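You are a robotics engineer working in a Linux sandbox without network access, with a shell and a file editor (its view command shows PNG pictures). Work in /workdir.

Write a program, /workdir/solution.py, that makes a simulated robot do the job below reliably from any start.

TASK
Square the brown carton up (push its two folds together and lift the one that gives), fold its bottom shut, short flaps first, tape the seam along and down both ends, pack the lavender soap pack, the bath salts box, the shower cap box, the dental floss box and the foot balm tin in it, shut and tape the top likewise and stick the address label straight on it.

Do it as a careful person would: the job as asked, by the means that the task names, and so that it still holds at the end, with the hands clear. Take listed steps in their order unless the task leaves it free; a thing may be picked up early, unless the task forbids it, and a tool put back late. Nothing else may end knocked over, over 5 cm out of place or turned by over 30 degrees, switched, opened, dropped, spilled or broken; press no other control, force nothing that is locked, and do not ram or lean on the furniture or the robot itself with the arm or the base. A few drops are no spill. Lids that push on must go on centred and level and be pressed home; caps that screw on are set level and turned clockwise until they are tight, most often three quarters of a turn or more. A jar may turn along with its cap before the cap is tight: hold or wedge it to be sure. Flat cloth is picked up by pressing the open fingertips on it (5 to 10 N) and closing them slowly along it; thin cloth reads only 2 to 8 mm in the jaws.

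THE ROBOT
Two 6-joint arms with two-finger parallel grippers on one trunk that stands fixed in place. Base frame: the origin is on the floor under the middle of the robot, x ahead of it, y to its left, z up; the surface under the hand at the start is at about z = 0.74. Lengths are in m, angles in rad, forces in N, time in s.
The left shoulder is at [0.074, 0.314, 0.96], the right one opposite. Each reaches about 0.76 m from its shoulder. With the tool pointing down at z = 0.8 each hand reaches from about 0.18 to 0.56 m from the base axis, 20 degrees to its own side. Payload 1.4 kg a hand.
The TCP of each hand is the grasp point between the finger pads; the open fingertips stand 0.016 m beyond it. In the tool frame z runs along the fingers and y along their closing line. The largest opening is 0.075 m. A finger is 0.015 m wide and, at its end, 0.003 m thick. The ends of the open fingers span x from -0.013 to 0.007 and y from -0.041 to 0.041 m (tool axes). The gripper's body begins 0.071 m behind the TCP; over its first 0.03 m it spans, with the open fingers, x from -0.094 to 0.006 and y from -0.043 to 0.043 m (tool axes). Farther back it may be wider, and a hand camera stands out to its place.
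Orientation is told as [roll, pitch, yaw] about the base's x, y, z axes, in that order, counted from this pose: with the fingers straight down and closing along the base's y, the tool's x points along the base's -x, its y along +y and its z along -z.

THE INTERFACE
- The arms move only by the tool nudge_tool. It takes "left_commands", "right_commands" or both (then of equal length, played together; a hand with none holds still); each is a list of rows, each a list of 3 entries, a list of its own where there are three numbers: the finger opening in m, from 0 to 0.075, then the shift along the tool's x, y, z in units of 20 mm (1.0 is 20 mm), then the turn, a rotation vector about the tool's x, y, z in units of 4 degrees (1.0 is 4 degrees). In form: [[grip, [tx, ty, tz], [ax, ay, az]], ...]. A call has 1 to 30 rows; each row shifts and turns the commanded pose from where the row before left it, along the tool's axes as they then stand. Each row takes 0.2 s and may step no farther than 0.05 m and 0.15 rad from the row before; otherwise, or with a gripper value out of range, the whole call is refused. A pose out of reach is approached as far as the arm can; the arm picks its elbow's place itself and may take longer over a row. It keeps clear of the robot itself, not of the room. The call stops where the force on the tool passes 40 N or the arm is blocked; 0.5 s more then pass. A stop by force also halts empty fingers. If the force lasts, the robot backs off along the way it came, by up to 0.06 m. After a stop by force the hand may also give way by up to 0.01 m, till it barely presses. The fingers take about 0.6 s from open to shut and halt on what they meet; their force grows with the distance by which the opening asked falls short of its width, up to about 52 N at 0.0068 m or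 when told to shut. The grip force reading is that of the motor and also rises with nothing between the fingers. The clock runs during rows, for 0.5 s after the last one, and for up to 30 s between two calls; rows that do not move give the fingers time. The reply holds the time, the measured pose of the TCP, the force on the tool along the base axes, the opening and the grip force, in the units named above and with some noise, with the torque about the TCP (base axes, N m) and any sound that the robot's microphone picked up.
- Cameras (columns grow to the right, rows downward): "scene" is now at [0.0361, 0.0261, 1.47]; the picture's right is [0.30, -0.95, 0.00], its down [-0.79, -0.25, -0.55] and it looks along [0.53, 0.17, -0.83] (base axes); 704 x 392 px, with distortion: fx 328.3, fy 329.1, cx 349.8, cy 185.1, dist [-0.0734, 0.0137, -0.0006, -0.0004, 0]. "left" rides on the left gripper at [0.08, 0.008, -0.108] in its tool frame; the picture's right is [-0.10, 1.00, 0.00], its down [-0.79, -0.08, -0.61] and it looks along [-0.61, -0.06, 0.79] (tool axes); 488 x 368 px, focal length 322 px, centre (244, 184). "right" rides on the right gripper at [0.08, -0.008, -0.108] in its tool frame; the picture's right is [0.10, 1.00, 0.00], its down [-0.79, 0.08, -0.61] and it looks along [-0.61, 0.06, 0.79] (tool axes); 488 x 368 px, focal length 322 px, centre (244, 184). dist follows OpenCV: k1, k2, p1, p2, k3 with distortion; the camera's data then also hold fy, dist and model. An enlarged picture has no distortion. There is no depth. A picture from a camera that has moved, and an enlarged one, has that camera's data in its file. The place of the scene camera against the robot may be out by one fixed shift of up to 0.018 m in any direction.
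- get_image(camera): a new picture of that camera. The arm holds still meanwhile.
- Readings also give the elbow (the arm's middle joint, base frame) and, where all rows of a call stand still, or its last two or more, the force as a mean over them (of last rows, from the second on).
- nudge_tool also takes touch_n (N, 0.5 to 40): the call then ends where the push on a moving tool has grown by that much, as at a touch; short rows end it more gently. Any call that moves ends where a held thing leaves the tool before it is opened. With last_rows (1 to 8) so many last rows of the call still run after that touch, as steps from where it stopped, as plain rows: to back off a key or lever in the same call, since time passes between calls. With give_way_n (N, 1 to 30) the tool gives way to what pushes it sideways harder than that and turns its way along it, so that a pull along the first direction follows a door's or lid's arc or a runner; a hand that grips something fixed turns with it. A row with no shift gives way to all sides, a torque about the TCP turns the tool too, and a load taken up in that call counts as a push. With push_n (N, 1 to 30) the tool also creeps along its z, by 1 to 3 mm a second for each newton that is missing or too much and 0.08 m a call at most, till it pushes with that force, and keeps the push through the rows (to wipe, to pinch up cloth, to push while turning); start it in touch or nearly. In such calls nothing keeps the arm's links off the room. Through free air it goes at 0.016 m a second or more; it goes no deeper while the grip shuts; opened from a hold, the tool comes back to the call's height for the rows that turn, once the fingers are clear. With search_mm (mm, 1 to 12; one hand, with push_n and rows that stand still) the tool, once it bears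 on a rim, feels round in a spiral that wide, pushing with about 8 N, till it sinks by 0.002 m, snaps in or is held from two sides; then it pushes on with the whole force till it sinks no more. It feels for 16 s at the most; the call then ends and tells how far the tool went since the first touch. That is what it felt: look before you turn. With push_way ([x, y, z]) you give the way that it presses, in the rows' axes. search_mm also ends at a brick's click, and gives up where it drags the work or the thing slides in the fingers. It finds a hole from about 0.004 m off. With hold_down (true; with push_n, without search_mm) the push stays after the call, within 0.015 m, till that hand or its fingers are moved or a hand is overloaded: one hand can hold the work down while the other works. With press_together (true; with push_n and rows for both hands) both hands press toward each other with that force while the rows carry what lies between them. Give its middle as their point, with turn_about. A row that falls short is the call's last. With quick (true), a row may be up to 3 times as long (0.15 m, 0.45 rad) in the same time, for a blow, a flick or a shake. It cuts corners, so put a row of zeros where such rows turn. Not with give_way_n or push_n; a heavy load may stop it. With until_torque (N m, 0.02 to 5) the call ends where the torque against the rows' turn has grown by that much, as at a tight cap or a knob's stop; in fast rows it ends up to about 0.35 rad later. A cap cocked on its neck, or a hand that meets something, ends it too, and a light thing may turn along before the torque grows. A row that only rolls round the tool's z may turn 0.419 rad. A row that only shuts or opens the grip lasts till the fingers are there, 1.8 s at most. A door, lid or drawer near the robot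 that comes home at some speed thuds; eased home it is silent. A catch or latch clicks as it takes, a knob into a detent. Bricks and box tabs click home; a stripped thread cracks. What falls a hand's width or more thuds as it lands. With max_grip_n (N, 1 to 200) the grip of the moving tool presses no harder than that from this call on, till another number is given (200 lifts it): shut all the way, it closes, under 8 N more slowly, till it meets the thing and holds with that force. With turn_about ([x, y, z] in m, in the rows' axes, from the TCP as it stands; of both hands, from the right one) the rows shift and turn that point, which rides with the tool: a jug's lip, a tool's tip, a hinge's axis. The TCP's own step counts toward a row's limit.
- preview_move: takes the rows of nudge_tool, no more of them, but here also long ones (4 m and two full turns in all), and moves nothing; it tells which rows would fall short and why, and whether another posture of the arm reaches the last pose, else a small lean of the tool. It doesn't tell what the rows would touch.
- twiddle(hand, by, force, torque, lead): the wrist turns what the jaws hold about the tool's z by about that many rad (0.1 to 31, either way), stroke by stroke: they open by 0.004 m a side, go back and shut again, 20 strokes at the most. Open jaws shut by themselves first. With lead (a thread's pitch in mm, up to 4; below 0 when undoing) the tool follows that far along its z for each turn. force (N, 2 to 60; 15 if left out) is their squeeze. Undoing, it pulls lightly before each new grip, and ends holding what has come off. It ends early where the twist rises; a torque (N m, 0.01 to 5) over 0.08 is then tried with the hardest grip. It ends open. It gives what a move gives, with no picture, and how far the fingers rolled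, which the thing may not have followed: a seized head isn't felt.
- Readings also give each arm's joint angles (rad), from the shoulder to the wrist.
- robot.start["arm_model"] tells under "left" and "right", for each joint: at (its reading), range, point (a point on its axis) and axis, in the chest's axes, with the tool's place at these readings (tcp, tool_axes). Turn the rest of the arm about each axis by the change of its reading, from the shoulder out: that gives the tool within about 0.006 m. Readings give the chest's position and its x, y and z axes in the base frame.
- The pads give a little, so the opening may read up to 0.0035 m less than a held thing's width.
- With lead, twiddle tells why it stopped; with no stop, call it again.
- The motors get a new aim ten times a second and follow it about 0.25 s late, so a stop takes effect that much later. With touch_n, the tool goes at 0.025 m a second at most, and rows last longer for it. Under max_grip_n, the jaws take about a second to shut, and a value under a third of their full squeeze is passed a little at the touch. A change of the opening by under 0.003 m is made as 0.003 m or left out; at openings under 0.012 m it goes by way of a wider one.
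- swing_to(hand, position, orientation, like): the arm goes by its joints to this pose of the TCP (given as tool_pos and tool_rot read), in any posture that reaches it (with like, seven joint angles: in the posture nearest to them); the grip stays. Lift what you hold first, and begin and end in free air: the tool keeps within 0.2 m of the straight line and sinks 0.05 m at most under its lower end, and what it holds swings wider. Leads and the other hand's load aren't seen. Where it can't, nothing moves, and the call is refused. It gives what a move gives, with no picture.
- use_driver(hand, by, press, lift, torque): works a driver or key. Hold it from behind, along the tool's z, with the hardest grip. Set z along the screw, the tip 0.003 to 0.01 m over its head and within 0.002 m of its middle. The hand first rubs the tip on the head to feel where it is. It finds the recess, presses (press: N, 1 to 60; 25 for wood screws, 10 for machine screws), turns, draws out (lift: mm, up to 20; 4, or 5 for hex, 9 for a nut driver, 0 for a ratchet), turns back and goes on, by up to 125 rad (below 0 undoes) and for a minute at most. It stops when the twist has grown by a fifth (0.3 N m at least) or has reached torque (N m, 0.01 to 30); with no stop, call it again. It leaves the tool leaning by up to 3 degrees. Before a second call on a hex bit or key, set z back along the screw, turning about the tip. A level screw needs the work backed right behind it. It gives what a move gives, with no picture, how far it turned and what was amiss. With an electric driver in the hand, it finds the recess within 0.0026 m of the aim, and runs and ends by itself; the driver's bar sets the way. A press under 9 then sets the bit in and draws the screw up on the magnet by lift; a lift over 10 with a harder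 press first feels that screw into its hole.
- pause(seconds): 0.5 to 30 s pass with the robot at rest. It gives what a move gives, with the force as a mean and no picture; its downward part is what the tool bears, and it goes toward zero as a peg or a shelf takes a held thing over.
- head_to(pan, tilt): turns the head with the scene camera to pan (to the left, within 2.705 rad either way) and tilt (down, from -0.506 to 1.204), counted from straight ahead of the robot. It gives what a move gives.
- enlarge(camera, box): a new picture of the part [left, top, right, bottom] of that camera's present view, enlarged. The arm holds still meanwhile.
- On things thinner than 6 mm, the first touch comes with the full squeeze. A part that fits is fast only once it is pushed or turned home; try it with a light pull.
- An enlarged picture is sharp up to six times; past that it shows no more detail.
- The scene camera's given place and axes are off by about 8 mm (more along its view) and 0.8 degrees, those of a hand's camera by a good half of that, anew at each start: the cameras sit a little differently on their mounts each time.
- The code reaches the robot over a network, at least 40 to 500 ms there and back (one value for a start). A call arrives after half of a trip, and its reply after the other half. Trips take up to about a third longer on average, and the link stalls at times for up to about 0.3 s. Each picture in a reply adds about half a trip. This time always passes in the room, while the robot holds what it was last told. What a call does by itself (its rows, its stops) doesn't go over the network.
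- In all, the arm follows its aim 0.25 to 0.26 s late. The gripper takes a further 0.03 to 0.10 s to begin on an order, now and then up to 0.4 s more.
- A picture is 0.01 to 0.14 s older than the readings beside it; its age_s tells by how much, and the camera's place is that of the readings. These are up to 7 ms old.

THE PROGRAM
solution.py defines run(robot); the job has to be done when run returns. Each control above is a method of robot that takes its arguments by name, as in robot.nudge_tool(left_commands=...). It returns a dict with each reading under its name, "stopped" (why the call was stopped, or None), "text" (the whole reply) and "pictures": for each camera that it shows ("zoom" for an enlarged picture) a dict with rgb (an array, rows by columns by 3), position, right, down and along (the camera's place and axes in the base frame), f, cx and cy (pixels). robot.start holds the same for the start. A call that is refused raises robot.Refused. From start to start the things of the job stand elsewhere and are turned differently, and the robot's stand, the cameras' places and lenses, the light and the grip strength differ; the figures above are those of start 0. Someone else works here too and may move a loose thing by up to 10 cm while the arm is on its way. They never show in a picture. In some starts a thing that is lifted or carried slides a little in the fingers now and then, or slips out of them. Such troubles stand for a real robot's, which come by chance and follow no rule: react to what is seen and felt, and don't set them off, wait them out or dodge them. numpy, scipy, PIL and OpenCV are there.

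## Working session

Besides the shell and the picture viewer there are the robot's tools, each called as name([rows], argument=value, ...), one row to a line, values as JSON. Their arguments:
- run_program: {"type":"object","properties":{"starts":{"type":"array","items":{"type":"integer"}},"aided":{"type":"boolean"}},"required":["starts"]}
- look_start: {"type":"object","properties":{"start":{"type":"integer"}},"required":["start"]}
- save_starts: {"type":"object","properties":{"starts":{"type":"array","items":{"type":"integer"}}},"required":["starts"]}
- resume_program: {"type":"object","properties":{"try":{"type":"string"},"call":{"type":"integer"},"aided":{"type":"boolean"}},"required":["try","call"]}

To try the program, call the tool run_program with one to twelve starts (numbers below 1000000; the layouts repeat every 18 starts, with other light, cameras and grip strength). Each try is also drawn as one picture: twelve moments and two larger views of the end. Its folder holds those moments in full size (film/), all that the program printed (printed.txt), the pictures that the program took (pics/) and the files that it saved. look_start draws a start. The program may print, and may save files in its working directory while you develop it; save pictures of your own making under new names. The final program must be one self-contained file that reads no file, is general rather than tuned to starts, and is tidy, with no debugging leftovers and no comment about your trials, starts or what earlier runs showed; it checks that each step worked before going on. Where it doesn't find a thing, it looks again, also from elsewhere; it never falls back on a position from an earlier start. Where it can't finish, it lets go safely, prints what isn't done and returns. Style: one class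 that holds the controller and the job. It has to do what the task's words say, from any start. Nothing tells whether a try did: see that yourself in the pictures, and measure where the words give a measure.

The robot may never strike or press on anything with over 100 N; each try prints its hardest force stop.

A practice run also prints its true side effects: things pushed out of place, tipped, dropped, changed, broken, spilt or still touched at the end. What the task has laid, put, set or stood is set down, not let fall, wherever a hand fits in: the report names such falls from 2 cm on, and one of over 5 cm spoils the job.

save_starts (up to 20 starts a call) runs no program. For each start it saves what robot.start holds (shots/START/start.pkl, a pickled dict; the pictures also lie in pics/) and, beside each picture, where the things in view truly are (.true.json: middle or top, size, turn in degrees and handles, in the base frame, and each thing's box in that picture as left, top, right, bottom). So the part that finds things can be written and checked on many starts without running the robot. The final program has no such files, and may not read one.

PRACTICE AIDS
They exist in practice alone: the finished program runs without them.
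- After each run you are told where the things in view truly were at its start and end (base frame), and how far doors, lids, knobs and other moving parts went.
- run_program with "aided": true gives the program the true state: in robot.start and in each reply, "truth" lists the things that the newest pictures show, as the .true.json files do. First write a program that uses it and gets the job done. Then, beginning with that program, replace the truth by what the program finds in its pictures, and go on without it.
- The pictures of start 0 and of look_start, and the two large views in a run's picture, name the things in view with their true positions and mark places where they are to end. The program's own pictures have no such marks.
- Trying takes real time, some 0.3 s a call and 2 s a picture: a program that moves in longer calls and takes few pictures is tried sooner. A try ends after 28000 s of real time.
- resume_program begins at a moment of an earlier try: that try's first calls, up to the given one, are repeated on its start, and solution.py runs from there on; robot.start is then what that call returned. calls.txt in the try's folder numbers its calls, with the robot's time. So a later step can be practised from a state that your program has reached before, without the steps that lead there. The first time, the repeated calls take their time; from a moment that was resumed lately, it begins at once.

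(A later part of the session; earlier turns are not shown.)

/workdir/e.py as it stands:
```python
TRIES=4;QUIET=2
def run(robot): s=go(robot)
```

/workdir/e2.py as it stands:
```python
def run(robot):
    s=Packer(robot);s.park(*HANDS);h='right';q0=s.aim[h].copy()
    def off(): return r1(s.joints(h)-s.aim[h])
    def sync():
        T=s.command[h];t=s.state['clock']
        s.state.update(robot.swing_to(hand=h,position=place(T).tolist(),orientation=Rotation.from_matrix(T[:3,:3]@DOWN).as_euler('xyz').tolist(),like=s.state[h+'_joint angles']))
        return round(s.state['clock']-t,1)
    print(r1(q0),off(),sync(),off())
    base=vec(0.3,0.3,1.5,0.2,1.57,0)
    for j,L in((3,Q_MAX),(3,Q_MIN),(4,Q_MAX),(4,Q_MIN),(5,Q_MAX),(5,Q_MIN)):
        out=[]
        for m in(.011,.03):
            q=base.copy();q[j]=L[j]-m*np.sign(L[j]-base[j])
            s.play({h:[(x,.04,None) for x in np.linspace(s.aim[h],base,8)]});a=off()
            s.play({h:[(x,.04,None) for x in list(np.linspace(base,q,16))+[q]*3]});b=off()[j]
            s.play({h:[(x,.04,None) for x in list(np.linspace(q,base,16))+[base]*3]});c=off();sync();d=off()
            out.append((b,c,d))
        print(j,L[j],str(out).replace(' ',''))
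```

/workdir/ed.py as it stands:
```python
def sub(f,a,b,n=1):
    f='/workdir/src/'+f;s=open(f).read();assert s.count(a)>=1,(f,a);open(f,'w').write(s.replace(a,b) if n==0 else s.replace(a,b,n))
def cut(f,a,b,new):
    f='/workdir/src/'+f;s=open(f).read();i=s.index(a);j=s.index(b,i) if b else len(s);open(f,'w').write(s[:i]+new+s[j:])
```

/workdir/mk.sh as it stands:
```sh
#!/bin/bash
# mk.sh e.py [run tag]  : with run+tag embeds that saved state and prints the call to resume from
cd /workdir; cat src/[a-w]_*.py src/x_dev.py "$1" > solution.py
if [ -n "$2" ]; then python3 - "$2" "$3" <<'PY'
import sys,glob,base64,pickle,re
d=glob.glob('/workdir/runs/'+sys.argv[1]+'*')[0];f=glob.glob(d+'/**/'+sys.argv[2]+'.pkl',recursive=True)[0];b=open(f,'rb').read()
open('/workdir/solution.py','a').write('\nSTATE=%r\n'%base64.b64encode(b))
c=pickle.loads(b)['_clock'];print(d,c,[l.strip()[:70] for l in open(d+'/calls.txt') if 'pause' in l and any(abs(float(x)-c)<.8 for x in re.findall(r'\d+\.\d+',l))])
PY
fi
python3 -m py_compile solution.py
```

```bash
cat /tmp/bash_jobs.1000/f61f44414ee4/stdout | cut -c1-250; grep -h "canturn\|^!end" /tmp/dry/{0,1,2,3,4,5,7,8,9,10,11,12,13,14,15,16,17}.txt | cut -c1-24 | tr '\n' ' '
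```

```text
0 calls 447 cpu 129 drags 9 gaps 1 
1 calls 458 cpu 116 drags 10 gaps 0 
2 calls 456 cpu 110 drags 8 gaps 1 
3 calls 429 cpu 102 drags 7 gaps 0 
4 calls 450 cpu 105 drags 10 gaps 0 
5 calls 452 cpu 96 drags 8 gaps 0 
7 calls 433 cpu 92 drags 8 gaps 1 
8 calls 452 cpu 106 drags 10 gaps 1 
9 calls 457 cpu 103 drags 7 gaps 0 
10 calls 470 cpu 127 drags 11 gaps 0 
11 calls 464 cpu 112 drags 8 gaps 0 
12 calls 429 cpu 90 drags 8 gaps 0 
13 calls 454 cpu 109 drags 9 gaps 2 
14 calls 439 cpu 112 drags 9 gaps 1 
15 calls 451 cpu 129 drags 8 gaps 0 
16 calls 449 cpu 109 drags 10 gaps 1 
17 calls 482 cpu 160 drags 9 gaps 10 
/tmp/dry/0.txt:1 /tmp/dry/1.txt:1 /tmp/dry/10.txt:1 /tmp/dry/11.txt:1 /tmp/dry/12.txt:1 /tmp/dry/13.txt:1 /tmp/dry/14.txt:1 /tmp/dry/15.txt:2 /tmp/dry/16.txt:1 /tmp/dry/17.txt:1 /tmp/dry/2.txt:1 /tmp/dry/3.txt:1 /tmp/dry/4.txt:1 /tmp/dry/5.txt:1 /tmp
!canturn [5] !end [4] right 0 -1 [  0 !canturn [6] !end [6] right 2 -1 [  0 !canturn [6] !end [6] right 0 -1 [  0 !canturn [6] !end [6] right 2 1 [  0. !canturn [4] !end [3] right 2 -1 [  0 !canturn [6] !end [6] right 0 -1 [  0 !canturn [6] !end [6] right 0 -1 [  0 !canturn [4] !end [5] right 0 -1 [  0 !canturn [6] !end [6] right 2 1 [  0. !canturn [6] !end [6] right 2 -1 [  0 !canturn [6] !end [6] right 2 -1 [  0 !canturn [6] !end [6] right 0 -1 [  0 !canturn [6] !end [6] right 2 -1 [  0 !canturn [6] !end [6] right 0 -1 [  0 !canturn [-13] !canturn [6] !end [6] right 2 1 [  0. !canturn [6] !end [6] right 2 -1 [  0 !canturn [3] !end [3] right 0 -1 [  0 
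```

```bash
cd /workdir; printf 'TRIES=4;QUIET=2;LAST=0\ndef run(robot): s=go(robot);print("?",repr(s.state["text"])[:900])\n' > e2.py; ./mk.sh e2.py
```

```text
(no output)
```

run_program(starts=[6,36], aided=true)

```text
start 6: the program crashed; ended at 65 s after 49 calls; force stops 0; side effects: none; picture: runs/109_start6/film.png
truly, at the start (base frame, m): lavender soap pack middle [0.339, -0.041, 0.754], turned 102.0 degrees; brown carton inside top [0.209, -0.213, 0.818], turned -140.0 degrees; bath salts box middle [0.385, -0.117, 0.759], turned -140.0 degrees; shower cap box middle [0.449, -0.18, 0.751], turned -132.0 degrees; dental floss box middle [0.518, -0.11, 0.75], turned 18.0 degrees; foot balm tin middle [0.419, 0.04, 0.752], turned -81.0 degrees; address label middle [0.251, -0.619, 0.815], turned -135.0 degrees; brown carton left top flap middle [0.32, -0.289, 0.748], turned to 0.0 degrees (shut 90.0, open 0.0); brown carton left wall middle [0.265, -0.224, 0.748], turned to 2.0 degrees (shut 90.0, open 0.0); brown carton front top flap middle [0.295, -0.315, 0.742], turned to 0.0 degrees (shut 90.0, open 0.0); brown carton left bottom flap middle [0.21, -0.159, 0.748], turned to 0.0 degrees (shut 90.0, open 0.0); brown carton back top flap middle [0.181, -0.412, 0.751], turned to 0.0 degrees (shut 90.0, open 0.0); brown carton front bottom flap middle [0.18, -0.179, 0.742], turned to 0.0 degrees (shut 90.0, open 0.0); brown carton back wall middle [0.124, -0.344, 0.751], turned to 178.0 degrees (shut 90.0, open 0.0); label feeder middle [0.269, -0.637, 0.777], turned -135.0 degrees
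truly, at the end (base frame, m): lavender soap pack middle [0.339, -0.041, 0.754], turned 102.0 degrees; brown carton inside top [0.209, -0.213, 0.818], turned -140.0 degrees; bath salts box middle [0.385, -0.117, 0.759], turned -140.0 degrees; shower cap box middle [0.449, -0.18, 0.751], turned -132.0 degrees; dental floss box middle [0.518, -0.11, 0.75], turned 18.0 degrees; foot balm tin middle [0.419, 0.04, 0.752], turned -81.0 degrees; address label middle [0.251, -0.619, 0.815], turned -135.0 degrees; brown carton back top flap middle [0.181, -0.412, 0.751], turned to 0.0 degrees (shut 90.0, open 0.0); brown carton front top flap middle [0.295, -0.315, 0.742], turned to 0.0 degrees (shut 90.0, open 0.0); brown carton back wall middle [0.124, -0.344, 0.751], turned to 178.0 degrees (shut 90.0, open 0.0); brown carton left top flap middle [0.32, -0.289, 0.748], turned to 0.0 degrees (shut 90.0, open 0.0); brown carton left wall middle [0.265, -0.224, 0.748], turned to 2.0 degrees (shut 90.0, open 0.0); label feeder middle [0.269, -0.637, 0.777], turned -135.0 degrees; brown carton back bottom flap middle [0.066, -0.276, 0.751], turned to 0.0 degrees (shut 90.0, open 0.0); brown carton front bottom flap middle [0.18, -0.179, 0.742], turned to 0.0 degrees (shut 90.0, open 0.0); brown carton left bottom flap middle [0.21, -0.159, 0.748], turned to 0.0 degrees (shut 90.0, open 0.0)
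truly, parts that move: brown carton left top flap turns from 90 (shut) to 0 (open) degrees: 0 at the start, 0 to 0 on the way, 0 at the end; brown carton left wall turns from 90 (shut) to 0 (open) degrees: 2 at the start, 2 to 2 on the way, 2 at the end; brown carton front top flap turns from 90 (shut) to 0 (open) degrees: 0 at the start, 0 to 0 on the way, 0 at the end; brown carton left bottom flap turns from 90 (shut) to 0 (open) degrees: 0 at the start, 0 to 0 on the way, 0 at the end; brown carton back top flap turns from 90 (shut) to 0 (open) degrees: 0 at the start, 0 to 0 on the way, 0 at the end; brown carton front bottom flap turns from 90 (shut) to 0 (open) degrees: 0 at the start, 0 to 0 on the way, 0 at the end; brown carton back wall turns from 90 (shut) to 0 (open) degrees: 178 at the start, 178 to 178 on the way, 178 at the end; brown carton back bottom flap turns from 90 (shut) to 0 (open) degrees: 0 at the start, 0 to 0 on the way, 0 at the end
? step 0 the right hand has no view of the carton look_round:1113 calibrate:1309
Traceback (most recent call last):
  File "solution.py", line 2669, in run
    def run(robot): s=go(robot);print("?",repr(s.state["text"])[:900])
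                      ~~^^^^^^^
  File "solution.py", line 2660, in go
    try: s.work()
         ~~~~~~^^
  File "solution.py", line 2568, in work
    step(*arguments)
    ~~~~^^^^^^^^^^^^
  File "solution.py", line 1113, in look_round
    if self.calibrate():
       ~~~~~~~~~~~~~~^^
  File "solution.py", line 1307, in calibrate
    views = self.viewpoints(hand, middle, 6)
  File "solution.py", line 1276, in viewpoints
    q = q[self.clearance(hand, q, more=self.panels()) > 0.05]
          ~~~~~~~~~~~~~~^^^^^^^^^^^^^^^^^^^^^^^^^^^^^
  File "solution.py", line 804, in clearance
    least = np.minimum(least, ball_gap(centres[..., 16:, :], radii[16:], centres[..., :10, :], radii[:10]) + 0.01)
                              ~~~~~~~~^^^^^^^^^^^^^^^^^^^^^^^^^^^^^^^^^^^^^^^^^^^^^^^^^^^^^^^^^^^^^^^^^^^^
  File "solution.py", line 224, in ball_gap
    return gaps.reshape(gaps.shape[:-2] + (-1,)).min(-1)
           ~~~~~~~~~~~~^^^^^^^^^^^^^^^^^^^^^^^^^
ValueError: cannot reshape array of size 0 into shape (0,newaxis)

start 36: the program ran to its end; ended at 78 s after 43 calls; force stops 0; side effects: none; picture: runs/109_start36/film.png
truly, at the start (base frame, m): lavender soap pack middle [0.359, 0.228, 0.754], turned 113.0 degrees; brown carton inside top [0.49, 0.038, 0.818], turned -108.0 degrees; bath salts box middle [0.518, 0.205, 0.759], turned 156.0 degrees; shower cap box middle [0.473, 0.339, 0.751], turned -20.0 degrees; dental floss box middle [0.552, 0.435, 0.75], turned 173.0 degrees; foot balm tin middle [0.433, 0.469, 0.752], turned 113.0 degrees; brown carton back bottom flap middle [0.401, -0.091, 0.751], turned to 0.0 degrees (shut 90.0, open 0.0); brown carton front bottom flap middle [0.447, 0.051, 0.742], turned to 0.0 degrees (shut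 90.0, open 0.0); brown carton left bottom flap middle [0.462, 0.084, 0.748], turned to 0.0 degrees (shut 90.0, open 0.0); brown carton back wall middle [0.486, -0.119, 0.751], turned to 178.0 degrees (shut 90.0, open 0.0); brown carton left wall middle [0.543, 0.057, 0.748], turned to 2.0 degrees (shut 90.0, open 0.0); brown carton back top flap middle [0.57, -0.146, 0.751], turned to 0.0 degrees (shut 90.0, open 0.0); brown carton front top flap middle [0.616, -0.004, 0.742], turned to 0.0 degrees (shut 90.0, open 0.0); brown carton left top flap middle [0.624, 0.031, 0.748], turned to 0.0 degrees (shut 90.0, open 0.0); wall lamp plug middle [0.598, 0.612, 1.122], turned -90.0 degrees; blue tape gun middle [0.476, -0.358, 0.769], turned 10.0 degrees
truly, at the end (base frame, m): lavender soap pack middle [0.359, 0.228, 0.754], turned 113.0 degrees; brown carton inside top [0.49, 0.038, 0.818], turned -108.0 degrees; bath salts box middle [0.518, 0.205, 0.759], turned 156.0 degrees; shower cap box middle [0.473, 0.339, 0.751], turned -20.0 degrees; dental floss box middle [0.552, 0.435, 0.75], turned 173.0 degrees; foot balm tin middle [0.433, 0.469, 0.752], turned 113.0 degrees; address label middle [0.709, -0.209, 0.815], turned -85.0 degrees; blue tape gun middle [0.476, -0.358, 0.769], turned 10.0 degrees; wall lamp plug middle [0.598, 0.612, 1.122], turned -90.0 degrees; brown carton right bottom flap middle [0.394, -0.126, 0.744], turned to -0.0 degrees (shut 90.0, open 0.0); brown carton right wall middle [0.475, -0.152, 0.744], turned to 2.0 degrees (shut 90.0, open 0.0); brown carton back bottom flap middle [0.401, -0.091, 0.751], turned to 0.0 degrees (shut 90.0, open 0.0)
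truly, parts that move: brown carton back bottom flap turns from 90 (shut) to 0 (open) degrees: 0 at the start, 0 to 0 on the way, 0 at the end; brown carton front bottom flap turns from 90 (shut) to 0 (open) degrees: 0 at the start, 0 to 0 on the way, 0 at the end; brown carton left bottom flap turns from 90 (shut) to 0 (open) degrees: 0 at the start, 0 to 0 on the way, 0 at the end; brown carton back wall turns from 90 (shut) to 0 (open) degrees: 178 at the start, 178 to 178 on the way, 178 at the end; brown carton left wall turns from 90 (shut) to 0 (open) degrees: 2 at the start, 2 to 2 on the way, 2 at the end; brown carton back top flap turns from 90 (shut) to 0 (open) degrees: 0 at the start, 0 to 0 on the way, 0 at the end; brown carton front top flap turns from 90 (shut) to 0 (open) degrees: 0 at the start, 0 to 0 on the way, 0 at the end; brown carton left top flap turns from 90 (shut) to 0 (open) degrees: 0 at the start, 0 to 0 on the way, 0 at the end
? '2.33 times; it has an f, cx and cy of its own'
```

```bash
cd /workdir; cat > /tmp/p.py <<'E'
from ed import *
sub('a_head.py',"return gaps.reshape(gaps.shape[:-2] + (-1,)).min(-1)","return gaps.reshape(gaps.shape[:-2] + (len(radii) * len(sizes),)).min(-1)")
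E
PYTHONPATH=. python3 /tmp/p.py; ./mk.sh e.py
```

```text
(no output)
```

run_program(starts=[2,9,14,15,36,37,39,40,41,43,46,53], aided=true)

```text
start 2: the program ran to its end; ended at 1520 s after 727 calls; force stops 0; side effects: none; picture: runs/110_start2/film.png
truly, at the start (base frame, m): brown carton middle [0.298, 0.084, 0.742], turned -95.0 degrees; lavender soap pack middle [0.351, 0.502, 0.754], turned 3.0 degrees; brown carton inside top [0.253, 0.088, 0.818], turned -95.0 degrees; bath salts box middle [0.31, 0.286, 0.759], turned -138.0 degrees; shower cap box middle [0.334, 0.407, 0.751], turned -97.0 degrees; dental floss box middle [0.434, 0.345, 0.75], turned 90.0 degrees; foot balm tin middle [0.254, 0.429, 0.752], turned 131.0 degrees; brown carton left wall middle [0.3, 0.119, 0.748], turned to 2.0 degrees (shut 90.0, open 0.0); brown carton back wall middle [0.286, -0.065, 0.751], turned to 178.0 degrees (shut 90.0, open 0.0); brown carton front bottom flap middle [0.209, 0.092, 0.742], turned to 0.0 degrees (shut 90.0, open 0.0); brown carton left bottom flap middle [0.216, 0.126, 0.748], turned to 0.0 degrees (shut 90.0, open 0.0); brown carton back bottom flap middle [0.197, -0.058, 0.751], turned to 0.0 degrees (shut 90.0, open 0.0); brown carton front top flap middle [0.386, 0.077, 0.742], turned to 0.0 degrees (shut 90.0, open 0.0); brown carton left top flap middle [0.385, 0.113, 0.748], turned to 0.0 degrees (shut 90.0, open 0.0); brown carton back top flap middle [0.374, -0.072, 0.751], turned to 0.0 degrees (shut 90.0, open 0.0); blue tape gun middle [0.399, -0.349, 0.769], turned 28.0 degrees
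truly, at the end (base frame, m): brown carton middle [0.51, 0.099, 0.792], turned -29.0 degrees; address label middle [0.459, 0.006, 0.845], turned -119.0 degrees; blue tape gun middle [0.398, -0.352, 0.769], turned 29.0 degrees; wall lamp plug middle [0.498, 0.662, 1.122], turned -90.0 degrees; brown carton left wall middle [0.376, 0.085, 0.792], turned to 89.0 degrees (shut 90.0, open 0.0); brown carton left top flap middle [0.409, 0.067, 0.839], turned to 89.9 degrees (shut 90.0, open 0.0); wall lamp cord middle [0.495, 0.596, 1.343]
truly, parts that move: brown carton left wall turns from 90 (shut) to 0 (open) degrees: 2 at the start, 2 to 135 on the way, 89 at the end; brown carton back wall turns from 90 (shut) to 0 (open) degrees: 178 at the start, 45 to 178 on the way, 91 at the end; brown carton front bottom flap turns from 90 (shut) to 0 (open) degrees: 0 at the start, -12.1 to 90.4 on the way, 90 at the end; brown carton left bottom flap turns from 90 (shut) to 0 (open) degrees: 0 at the start, -1 to 154.5 on the way, 89.7 at the end; brown carton back bottom flap turns from 90 (shut) to 0 (open) degrees: 0 at the start, -86.6 to 90.5 on the way, 90 at the end; brown carton front top flap turns from 90 (shut) to 0 (open) degrees: 0 at the start, -2.8 to 90.3 on the way, 90.2 at the end; brown carton left top flap turns from 90 (shut) to 0 (open) degrees: 0 at the start, -17.8 to 143.1 on the way, 89.9 at the end; brown carton back top flap turns from 90 (shut) to 0 (open) degrees: 0 at the start, -3.3 to 90.3 on the way, 90.2 at the end
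?said right hand out of reach, approached as far as the arm can: row 6 (row 6: the arm would meet the robot's body;  travel:938 stand_on_end:1979 turn_over:2043
?desync right [-60, -1, 49, -27, -25, -41]
? step 8 the arm was stopped: stopped in row 6 (left hand): the held thing left the tool; the commanded pose is now the measured one pack:2398 take:2066 move:786 follow:779
The carton is packed, taped and labelled.

start 9: the program ran to its end; ended at 1519 s after 692 calls; force stops 0; side effects: none; picture: runs/110_start9/film.png
truly, at the start (base frame, m): brown carton middle [0.39, -0.009, 0.742], turned -94.0 degrees; lavender soap pack middle [0.247, 0.201, 0.754], turned -23.0 degrees; brown carton inside top [0.345, -0.005, 0.818], turned -94.0 degrees; bath salts box middle [0.32, 0.286, 0.759], turned 7.0 degrees; shower cap box middle [0.41, 0.227, 0.751], turned -90.0 degrees; dental floss box middle [0.445, 0.325, 0.75], turned 57.0 degrees; foot balm tin middle [0.326, 0.407, 0.752], turned 90.0 degrees; address label middle [0.591, -0.138, 0.815], turned -92.0 degrees; brown carton back bottom flap middle [0.291, -0.152, 0.751], turned to 0.0 degrees (shut 90.0, open 0.0); brown carton back wall middle [0.379, -0.158, 0.751], turned to 178.0 degrees (shut 90.0, open 0.0); brown carton front bottom flap middle [0.301, -0.002, 0.742], turned to 0.0 degrees (shut 90.0, open 0.0); brown carton left bottom flap middle [0.308, 0.032, 0.748], turned to 0.0 degrees (shut 90.0, open 0.0); brown carton left wall middle [0.392, 0.027, 0.748], turned to 2.0 degrees (shut 90.0, open 0.0); brown carton back top flap middle [0.468, -0.164, 0.751], turned to 0.0 degrees (shut 90.0, open 0.0); brown carton front top flap middle [0.478, -0.015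, 0.742], turned to 0.0 degrees (shut 90.0, open 0.0); brown carton left top flap middle [0.477, 0.021, 0.748], turned to 0.0 degrees (shut 90.0, open 0.0)
truly, at the end (base frame, m): brown carton middle [0.247, 0.082, 0.792], turned 115.0 degrees; address label middle [0.298, 0.103, 0.845], turned 25.0 degrees; blue tape gun middle [0.405, -0.416, 0.769], turned -16.0 degrees; brown carton right top flap middle [0.285, 0.18, 0.839], turned to 89.9 degrees (shut 90.0, open 0.0); brown carton right wall middle [0.27, 0.215, 0.792], turned to 90.8 degrees (shut 90.0, open 0.0); wall lamp plug middle [0.498, 0.612, 1.122], turned -90.0 degrees; brown carton back top flap middle [0.353, 0.129, 0.843], turned to 90.3 degrees (shut 90.0, open 0.0); brown carton front top flap middle [0.282, 0.098, 0.843], turned to 90.2 degrees (shut 90.0, open 0.0); brown carton back wall middle [0.387, 0.145, 0.792], turned to 89.2 degrees (shut 90.0, open 0.0); brown carton left top flap middle [0.349, 0.047, 0.839], turned to 89.9 degrees (shut 90.0, open 0.0); wall lamp cord middle [0.495, 0.546, 1.343]
truly, parts that move: brown carton back bottom flap turns from 90 (shut) to 0 (open) degrees: 0 at the start, -88.6 to 90.3 on the way, 90 at the end; brown carton back wall turns from 90 (shut) to 0 (open) degrees: 178 at the start, 45 to 178 on the way, 89.2 at the end; brown carton front bottom flap turns from 90 (shut) to 0 (open) degrees: 0 at the start, -13.6 to 90.3 on the way, 90 at the end; brown carton left bottom flap turns from 90 (shut) to 0 (open) degrees: 0 at the start, 0 to 148.6 on the way, 89.7 at the end; brown carton left wall turns from 90 (shut) to 0 (open) degrees: 2 at the start, 2 to 135 on the way, 90.8 at the end; brown carton back top flap turns from 90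 (shut) to 0 (open) degrees: 0 at the start, -1.8 to 90.3 on the way, 90.3 at the end; brown carton front top flap turns from 90 (shut) to 0 (open) degrees: 0 at the start, -2.5 to 90.3 on the way, 90.2 at the end; brown carton left top flap turns from 90 (shut) to 0 (open) degrees: 0 at the start, -22.7 to 134.2 on the way, 89.9 at the end
?said right hand out of reach, approached as far as the arm can: row 3 (row 3: the arm would meet the robot's body;  raise_flap:1453 square_up:1589
? step 9 the bath salts box is not between the fingers pack:2398 take:2061 check_grip:2075
?said the left forearm leant on something, up to 6 N run_tape:2285 tape:2241
The carton is packed, taped and labelled.

start 14: the program ran to its end; ended at 1368 s after 669 calls; force stops 0; side effects: none; picture: runs/110_start14/film.png
truly, at the start (base frame, m): brown carton middle [0.429, -0.108, 0.742], turned -83.0 degrees; lavender soap pack middle [0.305, 0.27, 0.754], turned 131.0 degrees; brown carton inside top [0.385, -0.114, 0.818], turned -83.0 degrees; bath salts box middle [0.377, 0.169, 0.759], turned 103.0 degrees; shower cap box middle [0.46, 0.124, 0.751], turned 115.0 degrees; dental floss box middle [0.401, 0.303, 0.75], turned -9.0 degrees; foot balm tin middle [0.355, 0.064, 0.752], turned 88.0 degrees; address label middle [0.651, -0.292, 0.815], turned -56.0 degrees; brown carton front bottom flap middle [0.341, -0.12, 0.742], turned to 0.0 degrees (shut 90.0, open 0.0); brown carton left bottom flap middle [0.34, -0.085, 0.748], turned to 0.0 degrees (shut 90.0, open 0.0); brown carton back bottom flap middle [0.36, -0.269, 0.751], turned to 0.0 degrees (shut 90.0, open 0.0); brown carton left wall middle [0.424, -0.074, 0.748], turned to 2.0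 degrees (shut 90.0, open 0.0); brown carton back wall middle [0.448, -0.257, 0.751], turned to 178.0 degrees (shut 90.0, open 0.0); brown carton left top flap middle [0.509, -0.063, 0.748], turned to 0.0 degrees (shut 90.0, open 0.0); brown carton front top flap middle [0.517, -0.097, 0.742], turned to 0.0 degrees (shut 90.0, open 0.0); brown carton back top flap middle [0.536, -0.246, 0.751], turned to 0.0 degrees (shut 90.0, open 0.0)
truly, at the end (base frame, m): brown carton middle [0.365, -0.28, 0.792], turned 128.0 degrees; address label middle [0.399, -0.254, 0.845], turned -141.0 degrees; brown carton front top flap middle [0.396, -0.257, 0.843], turned to 90.2 degrees (shut 90.0, open 0.0); wall lamp plug middle [0.548, 0.462, 1.122], turned -90.0 degrees; brown carton left top flap middle [0.472, -0.292, 0.839], turned to 90.0 degrees (shut 90.0, open 0.0); brown carton right top flap middle [0.381, -0.176, 0.839], turned to 90.0 degrees (shut 90.0, open 0.0); brown carton back top flap middle [0.458, -0.211, 0.843], turned to 90.3 degrees (shut 90.0, open 0.0); brown carton left wall middle [0.495, -0.323, 0.792], turned to 90.6 degrees (shut 90.0, open 0.0); brown carton right wall middle [0.359, -0.146, 0.792], turned to 90.6 degrees (shut 90.0, open 0.0); blue tape gun middle [0.495, -0.515, 0.769], turned 22.0 degrees; brown carton back wall middle [0.488, -0.188, 0.792], turned to 89.4 degrees (shut 90.0, open 0.0)
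truly, parts that move: brown carton front bottom flap turns from 90 (shut) to 0 (open) degrees: 0 at the start, -8.1 to 90.3 on the way, 90 at the end; brown carton left bottom flap turns from 90 (shut) to 0 (open) degrees: 0 at the start, -0.1 to 146.5 on the way, 89.7 at the end; brown carton back bottom flap turns from 90 (shut) to 0 (open) degrees: 0 at the start, -75.3 to 90.3 on the way, 90 at the end; brown carton left wall turns from 90 (shut) to 0 (open) degrees: 2 at the start, 2 to 135 on the way, 90.6 at the end; brown carton back wall turns from 90 (shut) to 0 (open) degrees: 178 at the start, 45 to 178 on the way, 89.4 at the end; brown carton left top flap turns from 90 (shut) to 0 (open) degrees: 0 at the start, -19.2 to 134.2 on the way, 90 at the end; brown carton front top flap turns from 90 (shut) to 0 (open) degrees: 0 at the start, -15.4 to 90.3 on the way, 90.2 at the end; brown carton back top flap turns from 90 (shut) to 0 (open) degrees: 0 at the start, -2.6 to 90.3 on the way, 90.3 at the end
?handover
The carton is packed, taped and labelled.

start 15: the program ran to its end; ended at 1497 s after 749 calls; force stops 0; side effects: none; picture: runs/110_start15/film.png
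truly, at the start (base frame, m): lavender soap pack middle [0.405, 0.323, 0.754], turned 75.0 degrees; brown carton inside top [0.468, 0.061, 0.818], turned -107.0 degrees; bath salts box middle [0.492, 0.264, 0.759], turned -71.0 degrees; shower cap box middle [0.582, 0.262, 0.751], turned -70.0 degrees; dental floss box middle [0.609, 0.453, 0.75], turned 93.0 degrees; foot balm tin middle [0.516, 0.367, 0.752], turned -170.0 degrees; address label middle [0.768, -0.033, 0.815], turned -59.0 degrees; brown carton back bottom flap middle [0.383, -0.07, 0.751], turned to 0.0 degrees (shut 90.0, open 0.0); brown carton front bottom flap middle [0.426, 0.074, 0.742], turned to 0.0 degrees (shut 90.0, open 0.0); brown carton left bottom flap middle [0.439, 0.107, 0.748], turned to 0.0 degrees (shut 90.0, open 0.0); brown carton back wall middle [0.468, -0.095, 0.751], turned to 178.0 degrees (shut 90.0, open 0.0); brown carton left wall middle [0.521, 0.082, 0.748], turned to 2.0 degrees (shut 90.0, open 0.0); brown carton back top flap middle [0.553, -0.12, 0.751], turned to 0.0 degrees (shut 90.0, open 0.0); brown carton front top flap middle [0.596, 0.024, 0.742], turned to 0.0 degrees (shut 90.0, open 0.0); brown carton left top flap middle [0.602, 0.058, 0.748], turned to 0.0 degrees (shut 90.0, open 0.0)
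truly, at the end (base frame, m): brown carton middle [0.521, 0.026, 0.792], turned -37.0 degrees; address label middle [0.454, -0.062, 0.845], turned -126.0 degrees; blue tape gun middle [0.539, -0.315, 0.769], turned 19.0 degrees; brown carton back wall middle [0.428, -0.096, 0.792], turned to 89.4 degrees (shut 90.0, open 0.0)
truly, parts that move: brown carton back bottom flap turns from 90 (shut) to 0 (open) degrees: 0 at the start, -75.5 to 90.3 on the way, 90 at the end; brown carton front bottom flap turns from 90 (shut) to 0 (open) degrees: 0 at the start, -8.4 to 90.4 on the way, 90 at the end; brown carton left bottom flap turns from 90 (shut) to 0 (open) degrees: 0 at the start, -8.2 to 157.7 on the way, 89.7 at the end; brown carton back wall turns from 90 (shut) to 0 (open) degrees: 178 at the start, 45 to 178 on the way, 89.4 at the end; brown carton left wall turns from 90 (shut) to 0 (open) degrees: 2 at the start, 2 to 135 on the way, 90.6 at the end; brown carton back top flap turns from 90 (shut) to 0 (open) degrees: 0 at the start, -3 to 90.3 on the way, 90.2 at the end; brown carton front top flap turns from 90 (shut) to 0 (open) degrees: 0 at the start, -3 to 90.3 on the way, 90.3 at the end; brown carton left top flap turns from 90 (shut) to 0 (open) degrees: 0 at the start, -19.7 to 134.1 on the way, 90 at the end
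?said the left forearm leant on something, up to 7 N run_tape:2285 tape:2241
?said the left forearm leant on something, up to 6 N ease_off:1927 tape:2242
?said left hand out of reach, approached as far as the arm can: row 1 (row 1: the arm would meet the other arm; shor travel:938 park:1340 stand_on_end:1989
?desync left [1224, 856, -860, -215, -313, 1029]
? step 7 it found no way there; nothing moved turn_over:2043 stand_on_end:1989 park:1340 travel:949
?said left hand out of reach, approached as far as the arm can: row 1 (row 1: the arm would meet the other arm; shor travel:938 park:1340 let_go:2541
?desync left [1225, 856, -859, -210, -312, 1030]
?said right hand out of reach, approached as far as the arm can: row 10 (row 10: the arm would meet the other arm; s stand_on_end:1982 turn_over:2043
?face dental floss box [50, 20, 45] [1000, 1000, 167, 199]
?face dental floss box [50, 20, 45] [1000, 1000, 165, 197]
?face dental floss box [50, 20, 45] [1000, 1000, 166, 198]
The carton is packed, taped and labelled.

start 36: the program ran to its end; ended at 1594 s after 716 calls; force stops 0; side effects: none; picture: runs/110_start36/film.png
truly, at the start (base frame, m): lavender soap pack middle [0.359, 0.228, 0.754], turned 113.0 degrees; brown carton inside top [0.49, 0.038, 0.818], turned -108.0 degrees; bath salts box middle [0.518, 0.205, 0.759], turned 156.0 degrees; shower cap box middle [0.473, 0.339, 0.751], turned -20.0 degrees; dental floss box middle [0.552, 0.435, 0.75], turned 173.0 degrees; foot balm tin middle [0.433, 0.469, 0.752], turned 113.0 degrees; brown carton back bottom flap middle [0.401, -0.091, 0.751], turned to 0.0 degrees (shut 90.0, open 0.0); brown carton front bottom flap middle [0.447, 0.051, 0.742], turned to 0.0 degrees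 (shut 90.0, open 0.0); brown carton left bottom flap middle [0.462, 0.084, 0.748], turned to 0.0 degrees (shut 90.0, open 0.0); brown carton back wall middle [0.486, -0.119, 0.751], turned to 178.0 degrees (shut 90.0, open 0.0); brown carton left wall middle [0.543, 0.057, 0.748], turned to 2.0 degrees (shut 90.0, open 0.0); brown carton back top flap middle [0.57, -0.146, 0.751], turned to 0.0 degrees (shut 90.0, open 0.0); brown carton front top flap middle [0.616, -0.004, 0.742], turned to 0.0 degrees (shut 90.0, open 0.0); brown carton left top flap middle [0.624, 0.031, 0.748], turned to 0.0 degrees (shut 90.0, open 0.0); wall lamp plug middle [0.598, 0.612, 1.122], turned -90.0 degrees; blue tape gun middle [0.476, -0.358, 0.769], turned 10.0 degrees
truly, at the end (base frame, m): brown carton middle [0.407, -0.153, 0.792], turned 129.0 degrees; address label middle [0.442, -0.121, 0.845], turned -140.0 degrees; blue tape gun middle [0.472, -0.359, 0.769], turned 11.0 degrees; brown carton front top flap middle [0.437, -0.129, 0.843], turned to 90.2 degrees (shut 90.0, open 0.0); wall lamp plug middle [0.598, 0.612, 1.122], turned -90.0 degrees; brown carton left top flap middle [0.514, -0.162, 0.839], turned to 90.0 degrees (shut 90.0, open 0.0); brown carton left wall middle [0.538, -0.192, 0.792], turned to 90.6 degrees (shut 90.0, open 0.0); brown carton right top flap middle [0.42, -0.048, 0.839], turned to 90.0 degrees (shut 90.0, open 0.0); brown carton back top flap middle [0.498, -0.081, 0.843], turned to 90.3 degrees (shut 90.0, open 0.0)
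truly, parts that move: brown carton back bottom flap turns from 90 (shut) to 0 (open) degrees: 0 at the start, -88 to 90.3 on the way, 90 at the end; brown carton front bottom flap turns from 90 (shut) to 0 (open) degrees: 0 at the start, -9.5 to 90.3 on the way, 90 at the end; brown carton left bottom flap turns from 90 (shut) to 0 (open) degrees: 0 at the start, -0.8 to 148.9 on the way, 89.7 at the end; brown carton back wall turns from 90 (shut) to 0 (open) degrees: 178 at the start, 45 to 178 on the way, 89.4 at the end; brown carton left wall turns from 90 (shut) to 0 (open) degrees: 2 at the start, 2 to 135 on the way, 90.6 at the end; brown carton back top flap turns from 90 (shut) to 0 (open) degrees: 0 at the start, -2.1 to 90.3 on the way, 90.3 at the end; brown carton front top flap turns from 90 (shut) to 0 (open) degrees: 0 at the start, -1.8 to 90.3 on the way, 90.2 at the end; brown carton left top flap turns from 90 (shut) to 0 (open) degrees: 0 at the start, -21.2 to 134.2 on the way, 90 at the end
? step 5 the right hand cannot reach that far crease:1710 take_flap:1800 travel:922
? step 12 the arm was stopped: stopped in row 5 (left hand): the held thing left the tool; the commanded pose is now the measured one pack:2401 travel:938 play:769
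?said the left forearm leant on something, up to 4 N run_tape:2285 tape:2241
The carton is packed, taped and labelled.

start 37: the program ran to its end; ended at 1731 s after 817 calls; force stops 0; side effects: none; picture: runs/110_start37/film.png
truly, at the start (base frame, m): lavender soap pack middle [0.289, 0.158, 0.754], turned -56.0 degrees; brown carton inside top [0.473, -0.135, 0.818], turned -85.0 degrees; bath salts box middle [0.363, 0.059, 0.759], turned -101.0 degrees; shower cap box middle [0.474, 0.295, 0.751], turned 76.0 degrees; dental floss box middle [0.406, 0.175, 0.75], turned 119.0 degrees; foot balm tin middle [0.486, 0.14, 0.752], turned 167.0 degrees; address label middle [0.692, -0.28, 0.815], turned -90.0 degrees; brown carton left bottom flap middle [0.429, -0.103, 0.748], turned to 0.0 degrees (shut 90.0, open 0.0); brown carton right bottom flap middle [0.448, -0.323, 0.744], turned to -0.0 degrees (shut 90.0, open 0.0); brown carton back bottom flap middle [0.441, -0.288, 0.751], turned to 0.0 degrees (shut 90.0, open 0.0); brown carton front bottom flap middle [0.428, -0.139, 0.742], turned to 0.0 degrees (shut 90.0, open 0.0); brown carton left wall middle [0.514, -0.096, 0.748], turned to 2.0 degrees (shut 90.0, open 0.0); blue tape gun middle [0.556, -0.496, 0.769], turned 14.0 degrees; brown carton back wall middle [0.53, -0.281, 0.751], turned to 178.0 degrees (shut 90.0, open 0.0); brown carton left top flap middle [0.599, -0.089, 0.748], turned to 0.0 degrees (shut 90.0, open 0.0); brown carton front top flap middle [0.605, -0.124, 0.742], turned to 0.0 degrees (shut 90.0, open 0.0)
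truly, at the end (base frame, m): brown carton middle [0.552, -0.112, 0.792], turned -55.0 degrees; address label middle [0.465, -0.176, 0.845], turned -144.0 degrees; wall lamp plug middle [0.548, 0.462, 1.122], turned -90.0 degrees; brown carton back wall middle [0.425, -0.199, 0.792], turned to 89.4 degrees (shut 90.0, open 0.0); brown carton back top flap middle [0.457, -0.177, 0.843], turned to 90.2 degrees (shut 90.0, open 0.0); brown carton right top flap middle [0.531, -0.216, 0.839], turned to 90.0 degrees (shut 90.0, open 0.0); brown carton right wall middle [0.553, -0.247, 0.792], turned to 90.6 degrees (shut 90.0, open 0.0); brown carton left top flap middle [0.446, -0.096, 0.839], turned to 90.0 degrees (shut 90.0, open 0.0); blue tape gun middle [0.552, -0.498, 0.769], turned 13.0 degrees; brown carton back bottom flap middle [0.457, -0.177, 0.742], turned to 90.0 degrees (shut 90.0, open 0.0); brown carton front top flap middle [0.521, -0.134, 0.843], turned to 90.3 degrees (shut 90.0, open 0.0); wall lamp cord middle [0.545, 0.396, 1.343]
truly, parts that move: brown carton left bottom flap turns from 90 (shut) to 0 (open) degrees: 0 at the start, -1.2 to 156.2 on the way, 89.7 at the end; brown carton right bottom flap turns from 90 (shut) to 0 (open) degrees: -0 at the start, -0 to 154.6 on the way, 89.7 at the end; brown carton back bottom flap turns from 90 (shut) to 0 (open) degrees: 0 at the start, -67.7 to 90.4 on the way, 90 at the end; brown carton front bottom flap turns from 90 (shut) to 0 (open) degrees: 0 at the start, -14.3 to 90.4 on the way, 90 at the end; brown carton left wall turns from 90 (shut) to 0 (open) degrees: 2 at the start, 2 to 135 on the way, 90.6 at the end; brown carton back wall turns from 90 (shut) to 0 (open) degrees: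 178 at the start, 45 to 178 on the way, 89.4 at the end; brown carton left top flap turns from 90 (shut) to 0 (open) degrees: 0 at the start, -17.7 to 134.1 on the way, 90 at the end; brown carton front top flap turns from 90 (shut) to 0 (open) degrees: 0 at the start, -2.7 to 90.3 on the way, 90.3 at the end
? step 2 the back flap has not come up square_up:1589 raise_flap:1472
? step 2 the arm was stopped: stopped in row 7 (right hand): the held thing left the tool; the commanded pose is now the measured one square_up:1601 follow:779 play:769
? step 2 the arm was stopped: stopped in row 8 (right hand): the held thing left the tool; the commanded pose is now the measured one square_up:1601 follow:779 play:769
? step 5 the flap is not between the fingers crease:1707 arrange:1771 drag:1870 take_flap:1804
?look again 0.008195484313369406
?still shower cap box [8, -44, 0] 0.025383885461101954
? step 10 the shower cap box has been moved pack:2396 shift:2366 take:2056
The carton is packed, taped and labelled.

start 39: the program ran to its end; ended at 1476 s after 661 calls; force stops 0; side effects: none; picture: runs/110_start39/film.png
truly, at the start (base frame, m): brown carton middle [0.379, 0.023, 0.742], turned -77.0 degrees; lavender soap pack middle [0.339, 0.287, 0.754], turned -87.0 degrees; brown carton inside top [0.336, 0.013, 0.818], turned -77.0 degrees; bath salts box middle [0.438, 0.247, 0.759], turned -167.0 degrees; shower cap box middle [0.44, 0.381, 0.751], turned 96.0 degrees; dental floss box middle [0.333, 0.392, 0.75], turned -95.0 degrees; foot balm tin middle [0.546, 0.271, 0.752], turned 167.0 degrees; address label middle [0.731, -0.11, 0.815], turned -102.0 degrees; brown carton front bottom flap middle [0.292, 0.003, 0.742], turned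 to 0.0 degrees (shut 90.0, open 0.0); brown carton back bottom flap middle [0.325, -0.143, 0.751], turned to 0.0 degrees (shut 90.0, open 0.0); brown carton left bottom flap middle [0.288, 0.038, 0.748], turned to 0.0 degrees (shut 90.0, open 0.0); brown carton back wall middle [0.412, -0.123, 0.751], turned to 178.0 degrees (shut 90.0, open 0.0); brown carton left wall middle [0.371, 0.057, 0.748], turned to 2.0 degrees (shut 90.0, open 0.0); brown carton front top flap middle [0.466, 0.042, 0.742], turned to 0.0 degrees (shut 90.0, open 0.0); brown carton left top flap middle [0.454, 0.076, 0.748], turned to 0.0 degrees (shut 90.0, open 0.0); brown carton back top flap middle [0.499, -0.104, 0.751], turned to 0.0 degrees (shut 90.0, open 0.0)
truly, at the end (base frame, m): brown carton middle [0.417, -0.187, 0.792], turned 136.0 degrees; address label middle [0.492, -0.113, 0.845], turned -134.0 degrees; brown carton front top flap middle [0.444, -0.159, 0.843], turned to 90.2 degrees (shut 90.0, open 0.0); brown carton left top flap middle [0.525, -0.182, 0.839], turned to 90.0 degrees (shut 90.0, open 0.0); wall lamp plug middle [0.597, 0.612, 1.122], turned -90.0 degrees; blue tape gun middle [0.554, -0.363, 0.769], turned -10.0 degrees; brown carton right top flap middle [0.417, -0.081, 0.839], turned to 90.0 degrees (shut 90.0, open 0.0); brown carton left wall middle [0.552, -0.209, 0.792], turned to 90.5 degrees (shut 90.0, open 0.0); brown carton back top flap middle [0.498, -0.104, 0.843], turned to 90.3 degrees (shut 90.0, open 0.0)
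truly, parts that move: brown carton front bottom flap turns from 90 (shut) to 0 (open) degrees: 0 at the start, -9.9 to 90.3 on the way, 90 at the end; brown carton back bottom flap turns from 90 (shut) to 0 (open) degrees: 0 at the start, -88.4 to 90.3 on the way, 90 at the end; brown carton left bottom flap turns from 90 (shut) to 0 (open) degrees: 0 at the start, 0 to 148.3 on the way, 89.7 at the end; brown carton back wall turns from 90 (shut) to 0 (open) degrees: 178 at the start, 45 to 178 on the way, 89.5 at the end; brown carton left wall turns from 90 (shut) to 0 (open) degrees: 2 at the start, 2 to 135 on the way, 90.5 at the end; brown carton front top flap turns from 90 (shut) to 0 (open) degrees: 0 at the start, -4.1 to 90.3 on the way, 90.2 at the end; brown carton left top flap turns from 90 (shut) to 0 (open) degrees: 0 at the start, -16.3 to 134.3 on the way, 90 at the end; brown carton back top flap turns from 90 (shut) to 0 (open) degrees: 0 at the start, -2 to 90.3 on the way, 90.3 at the end
The carton is packed, taped and labelled.

start 40: the program ran to its end; ended at 1642 s after 699 calls; force stops 0; side effects: none; picture: runs/110_start40/film.png
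truly, at the start (base frame, m): lavender soap pack middle [0.452, 0.09, 0.754], turned 168.0 degrees; brown carton inside top [0.483, -0.123, 0.818], turned -110.0 degrees; bath salts box middle [0.505, 0.294, 0.759], turned 38.0 degrees; shower cap box middle [0.504, 0.202, 0.751], turned -28.0 degrees; dental floss box middle [0.374, 0.248, 0.75], turned -8.0 degrees; foot balm tin middle [0.4, 0.169, 0.752], turned -94.0 degrees; address label middle [0.714, -0.321, 0.815], turned -95.0 degrees; brown carton back bottom flap middle [0.389, -0.248, 0.751], turned to 0.0 degrees (shut 90.0, open 0.0); brown carton front bottom flap middle [0.441, -0.107, 0.742], turned to 0.0 degrees (shut 90.0, open 0.0); brown carton back wall middle [0.472, -0.279, 0.751], turned to 178.0 degrees (shut 90.0, open 0.0); brown carton left bottom flap middle [0.457, -0.076, 0.748], turned to 0.0 degrees (shut 90.0, open 0.0); brown carton left wall middle [0.537, -0.105, 0.748], turned to 2.0 degrees (shut 90.0, open 0.0); brown carton back top flap middle [0.555, -0.31, 0.751], turned to 0.0 degrees (shut 90.0, open 0.0); brown carton front top flap middle [0.608, -0.169, 0.742], turned to 0.0 degrees (shut 90.0, open 0.0); brown carton left top flap middle [0.616, -0.135, 0.748], turned to 0.0 degrees (shut 90.0, open 0.0); wall lamp plug middle [0.598, 0.462, 1.122], turned -90.0 degrees
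truly, at the end (base frame, m): brown carton middle [0.445, -0.151, 0.792], turned 149.0 degrees; address label middle [0.476, -0.108, 0.845], turned -120.0 degrees; wall lamp plug middle [0.598, 0.462, 1.122], turned -90.0 degrees; brown carton front top flap middle [0.465, -0.119, 0.843], turned to 90.2 degrees (shut 90.0, open 0.0); brown carton right top flap middle [0.423, -0.048, 0.839], turned to 90.0 degrees (shut 90.0, open 0.0); brown carton left top flap middle [0.549, -0.124, 0.839], turned to 90.0 degrees (shut 90.0, open 0.0)
truly, parts that move: brown carton back bottom flap turns from 90 (shut) to 0 (open) degrees: 0 at the start, -82.6 to 90.4 on the way, 90 at the end; brown carton front bottom flap turns from 90 (shut) to 0 (open) degrees: 0 at the start, -9.6 to 90.4 on the way, 90 at the end; brown carton back wall turns from 90 (shut) to 0 (open) degrees: 178 at the start, 45 to 178 on the way, 89.5 at the end; brown carton left bottom flap turns from 90 (shut) to 0 (open) degrees: 0 at the start, -0.5 to 156.9 on the way, 89.7 at the end; brown carton left wall turns from 90 (shut) to 0 (open) degrees: 2 at the start, 2 to 135 on the way, 90.5 at the end; brown carton back top flap turns from 90 (shut) to 0 (open) degrees: 0 at the start, -2.8 to 90.3 on the way, 90.3 at the end; brown carton front top flap turns from 90 (shut) to 0 (open) degrees: 0 at the start, -2.2 to 90.3 on the way, 90.2 at the end; brown carton left top flap turns from 90 (shut) to 0 (open) degrees: 0 at the start, -16.2 to 134.3 on the way, 90 at the end
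?look again 0.008552752678864748
? step 6 the flap is not between the fingers tape:2232 arrange:1771 drag:1870 take_flap:1804
The carton is packed, taped and labelled.

start 41: the program ran to its end; ended at 1525 s after 787 calls; force stops 0; side effects: none; picture: runs/110_start41/film.png
truly, at the start (base frame, m): brown carton middle [0.353, -0.078, 0.742], turned -93.0 degrees; lavender soap pack middle [0.336, 0.112, 0.754], turned -93.0 degrees; brown carton inside top [0.309, -0.075, 0.818], turned -93.0 degrees; bath salts box middle [0.435, 0.38, 0.759], turned 28.0 degrees; shower cap box middle [0.503, 0.182, 0.751], turned -86.0 degrees; dental floss box middle [0.486, 0.281, 0.75], turned 60.0 degrees; foot balm tin middle [0.368, 0.215, 0.752], turned -22.0 degrees; address label middle [0.694, -0.202, 0.815], turned -69.0 degrees; brown carton back wall middle [0.345, -0.228, 0.751], turned to 178.0 degrees (shut 90.0, open 0.0); brown carton back bottom flap middle [0.257, -0.223, 0.751], turned to 0.0 degrees (shut 90.0, open 0.0); brown carton front bottom flap middle [0.265, -0.073, 0.742], turned to 0.0 degrees (shut 90.0, open 0.0); brown carton left wall middle [0.355, -0.043, 0.748], turned to 2.0 degrees (shut 90.0, open 0.0); brown carton left bottom flap middle [0.27, -0.038, 0.748], turned to 0.0 degrees (shut 90.0, open 0.0); brown carton back top flap middle [0.434, -0.232, 0.751], turned to 0.0 degrees (shut 90.0, open 0.0); brown carton front top flap middle [0.442, -0.083, 0.742], turned to 0.0 degrees (shut 90.0, open 0.0); brown carton left top flap middle [0.44, -0.047, 0.748], turned to 0.0 degrees (shut 90.0, open 0.0)
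truly, at the end (base frame, m): brown carton middle [0.408, -0.168, 0.792], turned 141.0 degrees; address label middle [0.44, -0.13, 0.845], turned -129.0 degrees; blue tape gun middle [0.499, -0.463, 0.769], turned -9.0 degrees; brown carton front top flap middle [0.433, -0.139, 0.843], turned to 90.2 degrees (shut 90.0, open 0.0); brown carton left top flap middle [0.513, -0.156, 0.839], turned to 90.0 degrees (shut 90.0, open 0.0); brown carton right top flap middle [0.4, -0.061, 0.839], turned to 90.0 degrees (shut 90.0, open 0.0); brown carton left wall middle [0.543, -0.179, 0.792], turned to 89.1 degrees (shut 90.0, open 0.0); brown carton back top flap middle [0.48, -0.078, 0.843], turned to 90.3 degrees (shut 90.0, open 0.0); brown carton right wall middle [0.37, -0.037, 0.792], turned to 89.1 degrees (shut 90.0, open 0.0)
truly, parts that move: brown carton back wall turns from 90 (shut) to 0 (open) degrees: 178 at the start, 45 to 178 on the way, 90.9 at the end; brown carton back bottom flap turns from 90 (shut) to 0 (open) degrees: 0 at the start, -88.5 to 90.4 on the way, 90 at the end; brown carton front bottom flap turns from 90 (shut) to 0 (open) degrees: 0 at the start, -13.8 to 90.4 on the way, 90 at the end; brown carton left wall turns from 90 (shut) to 0 (open) degrees: 2 at the start, 2 to 135 on the way, 89.1 at the end; brown carton left bottom flap turns from 90 (shut) to 0 (open) degrees: 0 at the start, -0.4 to 153.9 on the way, 89.7 at the end; brown carton back top flap turns from 90 (shut) to 0 (open) degrees: 0 at the start, -0.8 to 90.3 on the way, 90.3 at the end; brown carton front top flap turns from 90 (shut) to 0 (open) degrees: 0 at the start, -2.3 to 90.3 on the way, 90.2 at the end; brown carton left top flap turns from 90 (shut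) to 0 (open) degrees: 0 at the start, -17.8 to 141.9 on the way, 90 at the end
? step 16 the tape does not cover the seam tape:2247
The carton is packed, taped and labelled.

start 43: the program ran to its end; ended at 1440 s after 655 calls; force stops 0; side effects: none; picture: runs/110_start43/film.png
truly, at the start (base frame, m): brown carton middle [0.426, 0.039, 0.742], turned -92.0 degrees; lavender soap pack middle [0.353, 0.226, 0.754], turned 92.0 degrees; brown carton inside top [0.381, 0.041, 0.818], turned -92.0 degrees; bath salts box middle [0.33, 0.336, 0.759], turned 92.0 degrees; shower cap box middle [0.433, 0.288, 0.751], turned -112.0 degrees; dental floss box middle [0.385, 0.445, 0.75], turned 28.0 degrees; foot balm tin middle [0.248, 0.269, 0.752], turned 164.0 degrees; address label middle [0.635, -0.202, 0.815], turned -69.0 degrees; blue tape gun middle [0.433, -0.408, 0.769], turned -7.0 degrees; brown carton left bottom flap middle [0.342, 0.078, 0.748], turned to 0.0 degrees (shut 90.0, open 0.0); brown carton left wall middle [0.427, 0.074, 0.748], turned to 2.0 degrees (shut 90.0, open 0.0); brown carton front bottom flap middle [0.337, 0.043, 0.742], turned to 0.0 degrees (shut 90.0, open 0.0); brown carton right bottom flap middle [0.333, -0.142, 0.744], turned to -0.0 degrees (shut 90.0, open 0.0); brown carton right wall middle [0.418, -0.146, 0.744], turned to 2.0 degrees (shut 90.0, open 0.0); brown carton back bottom flap middle [0.331, -0.107, 0.751], turned to 0.0 degrees (shut 90.0, open 0.0); brown carton left top flap middle [0.512, 0.071, 0.748], turned to 0.0 degrees (shut 90.0, open 0.0)
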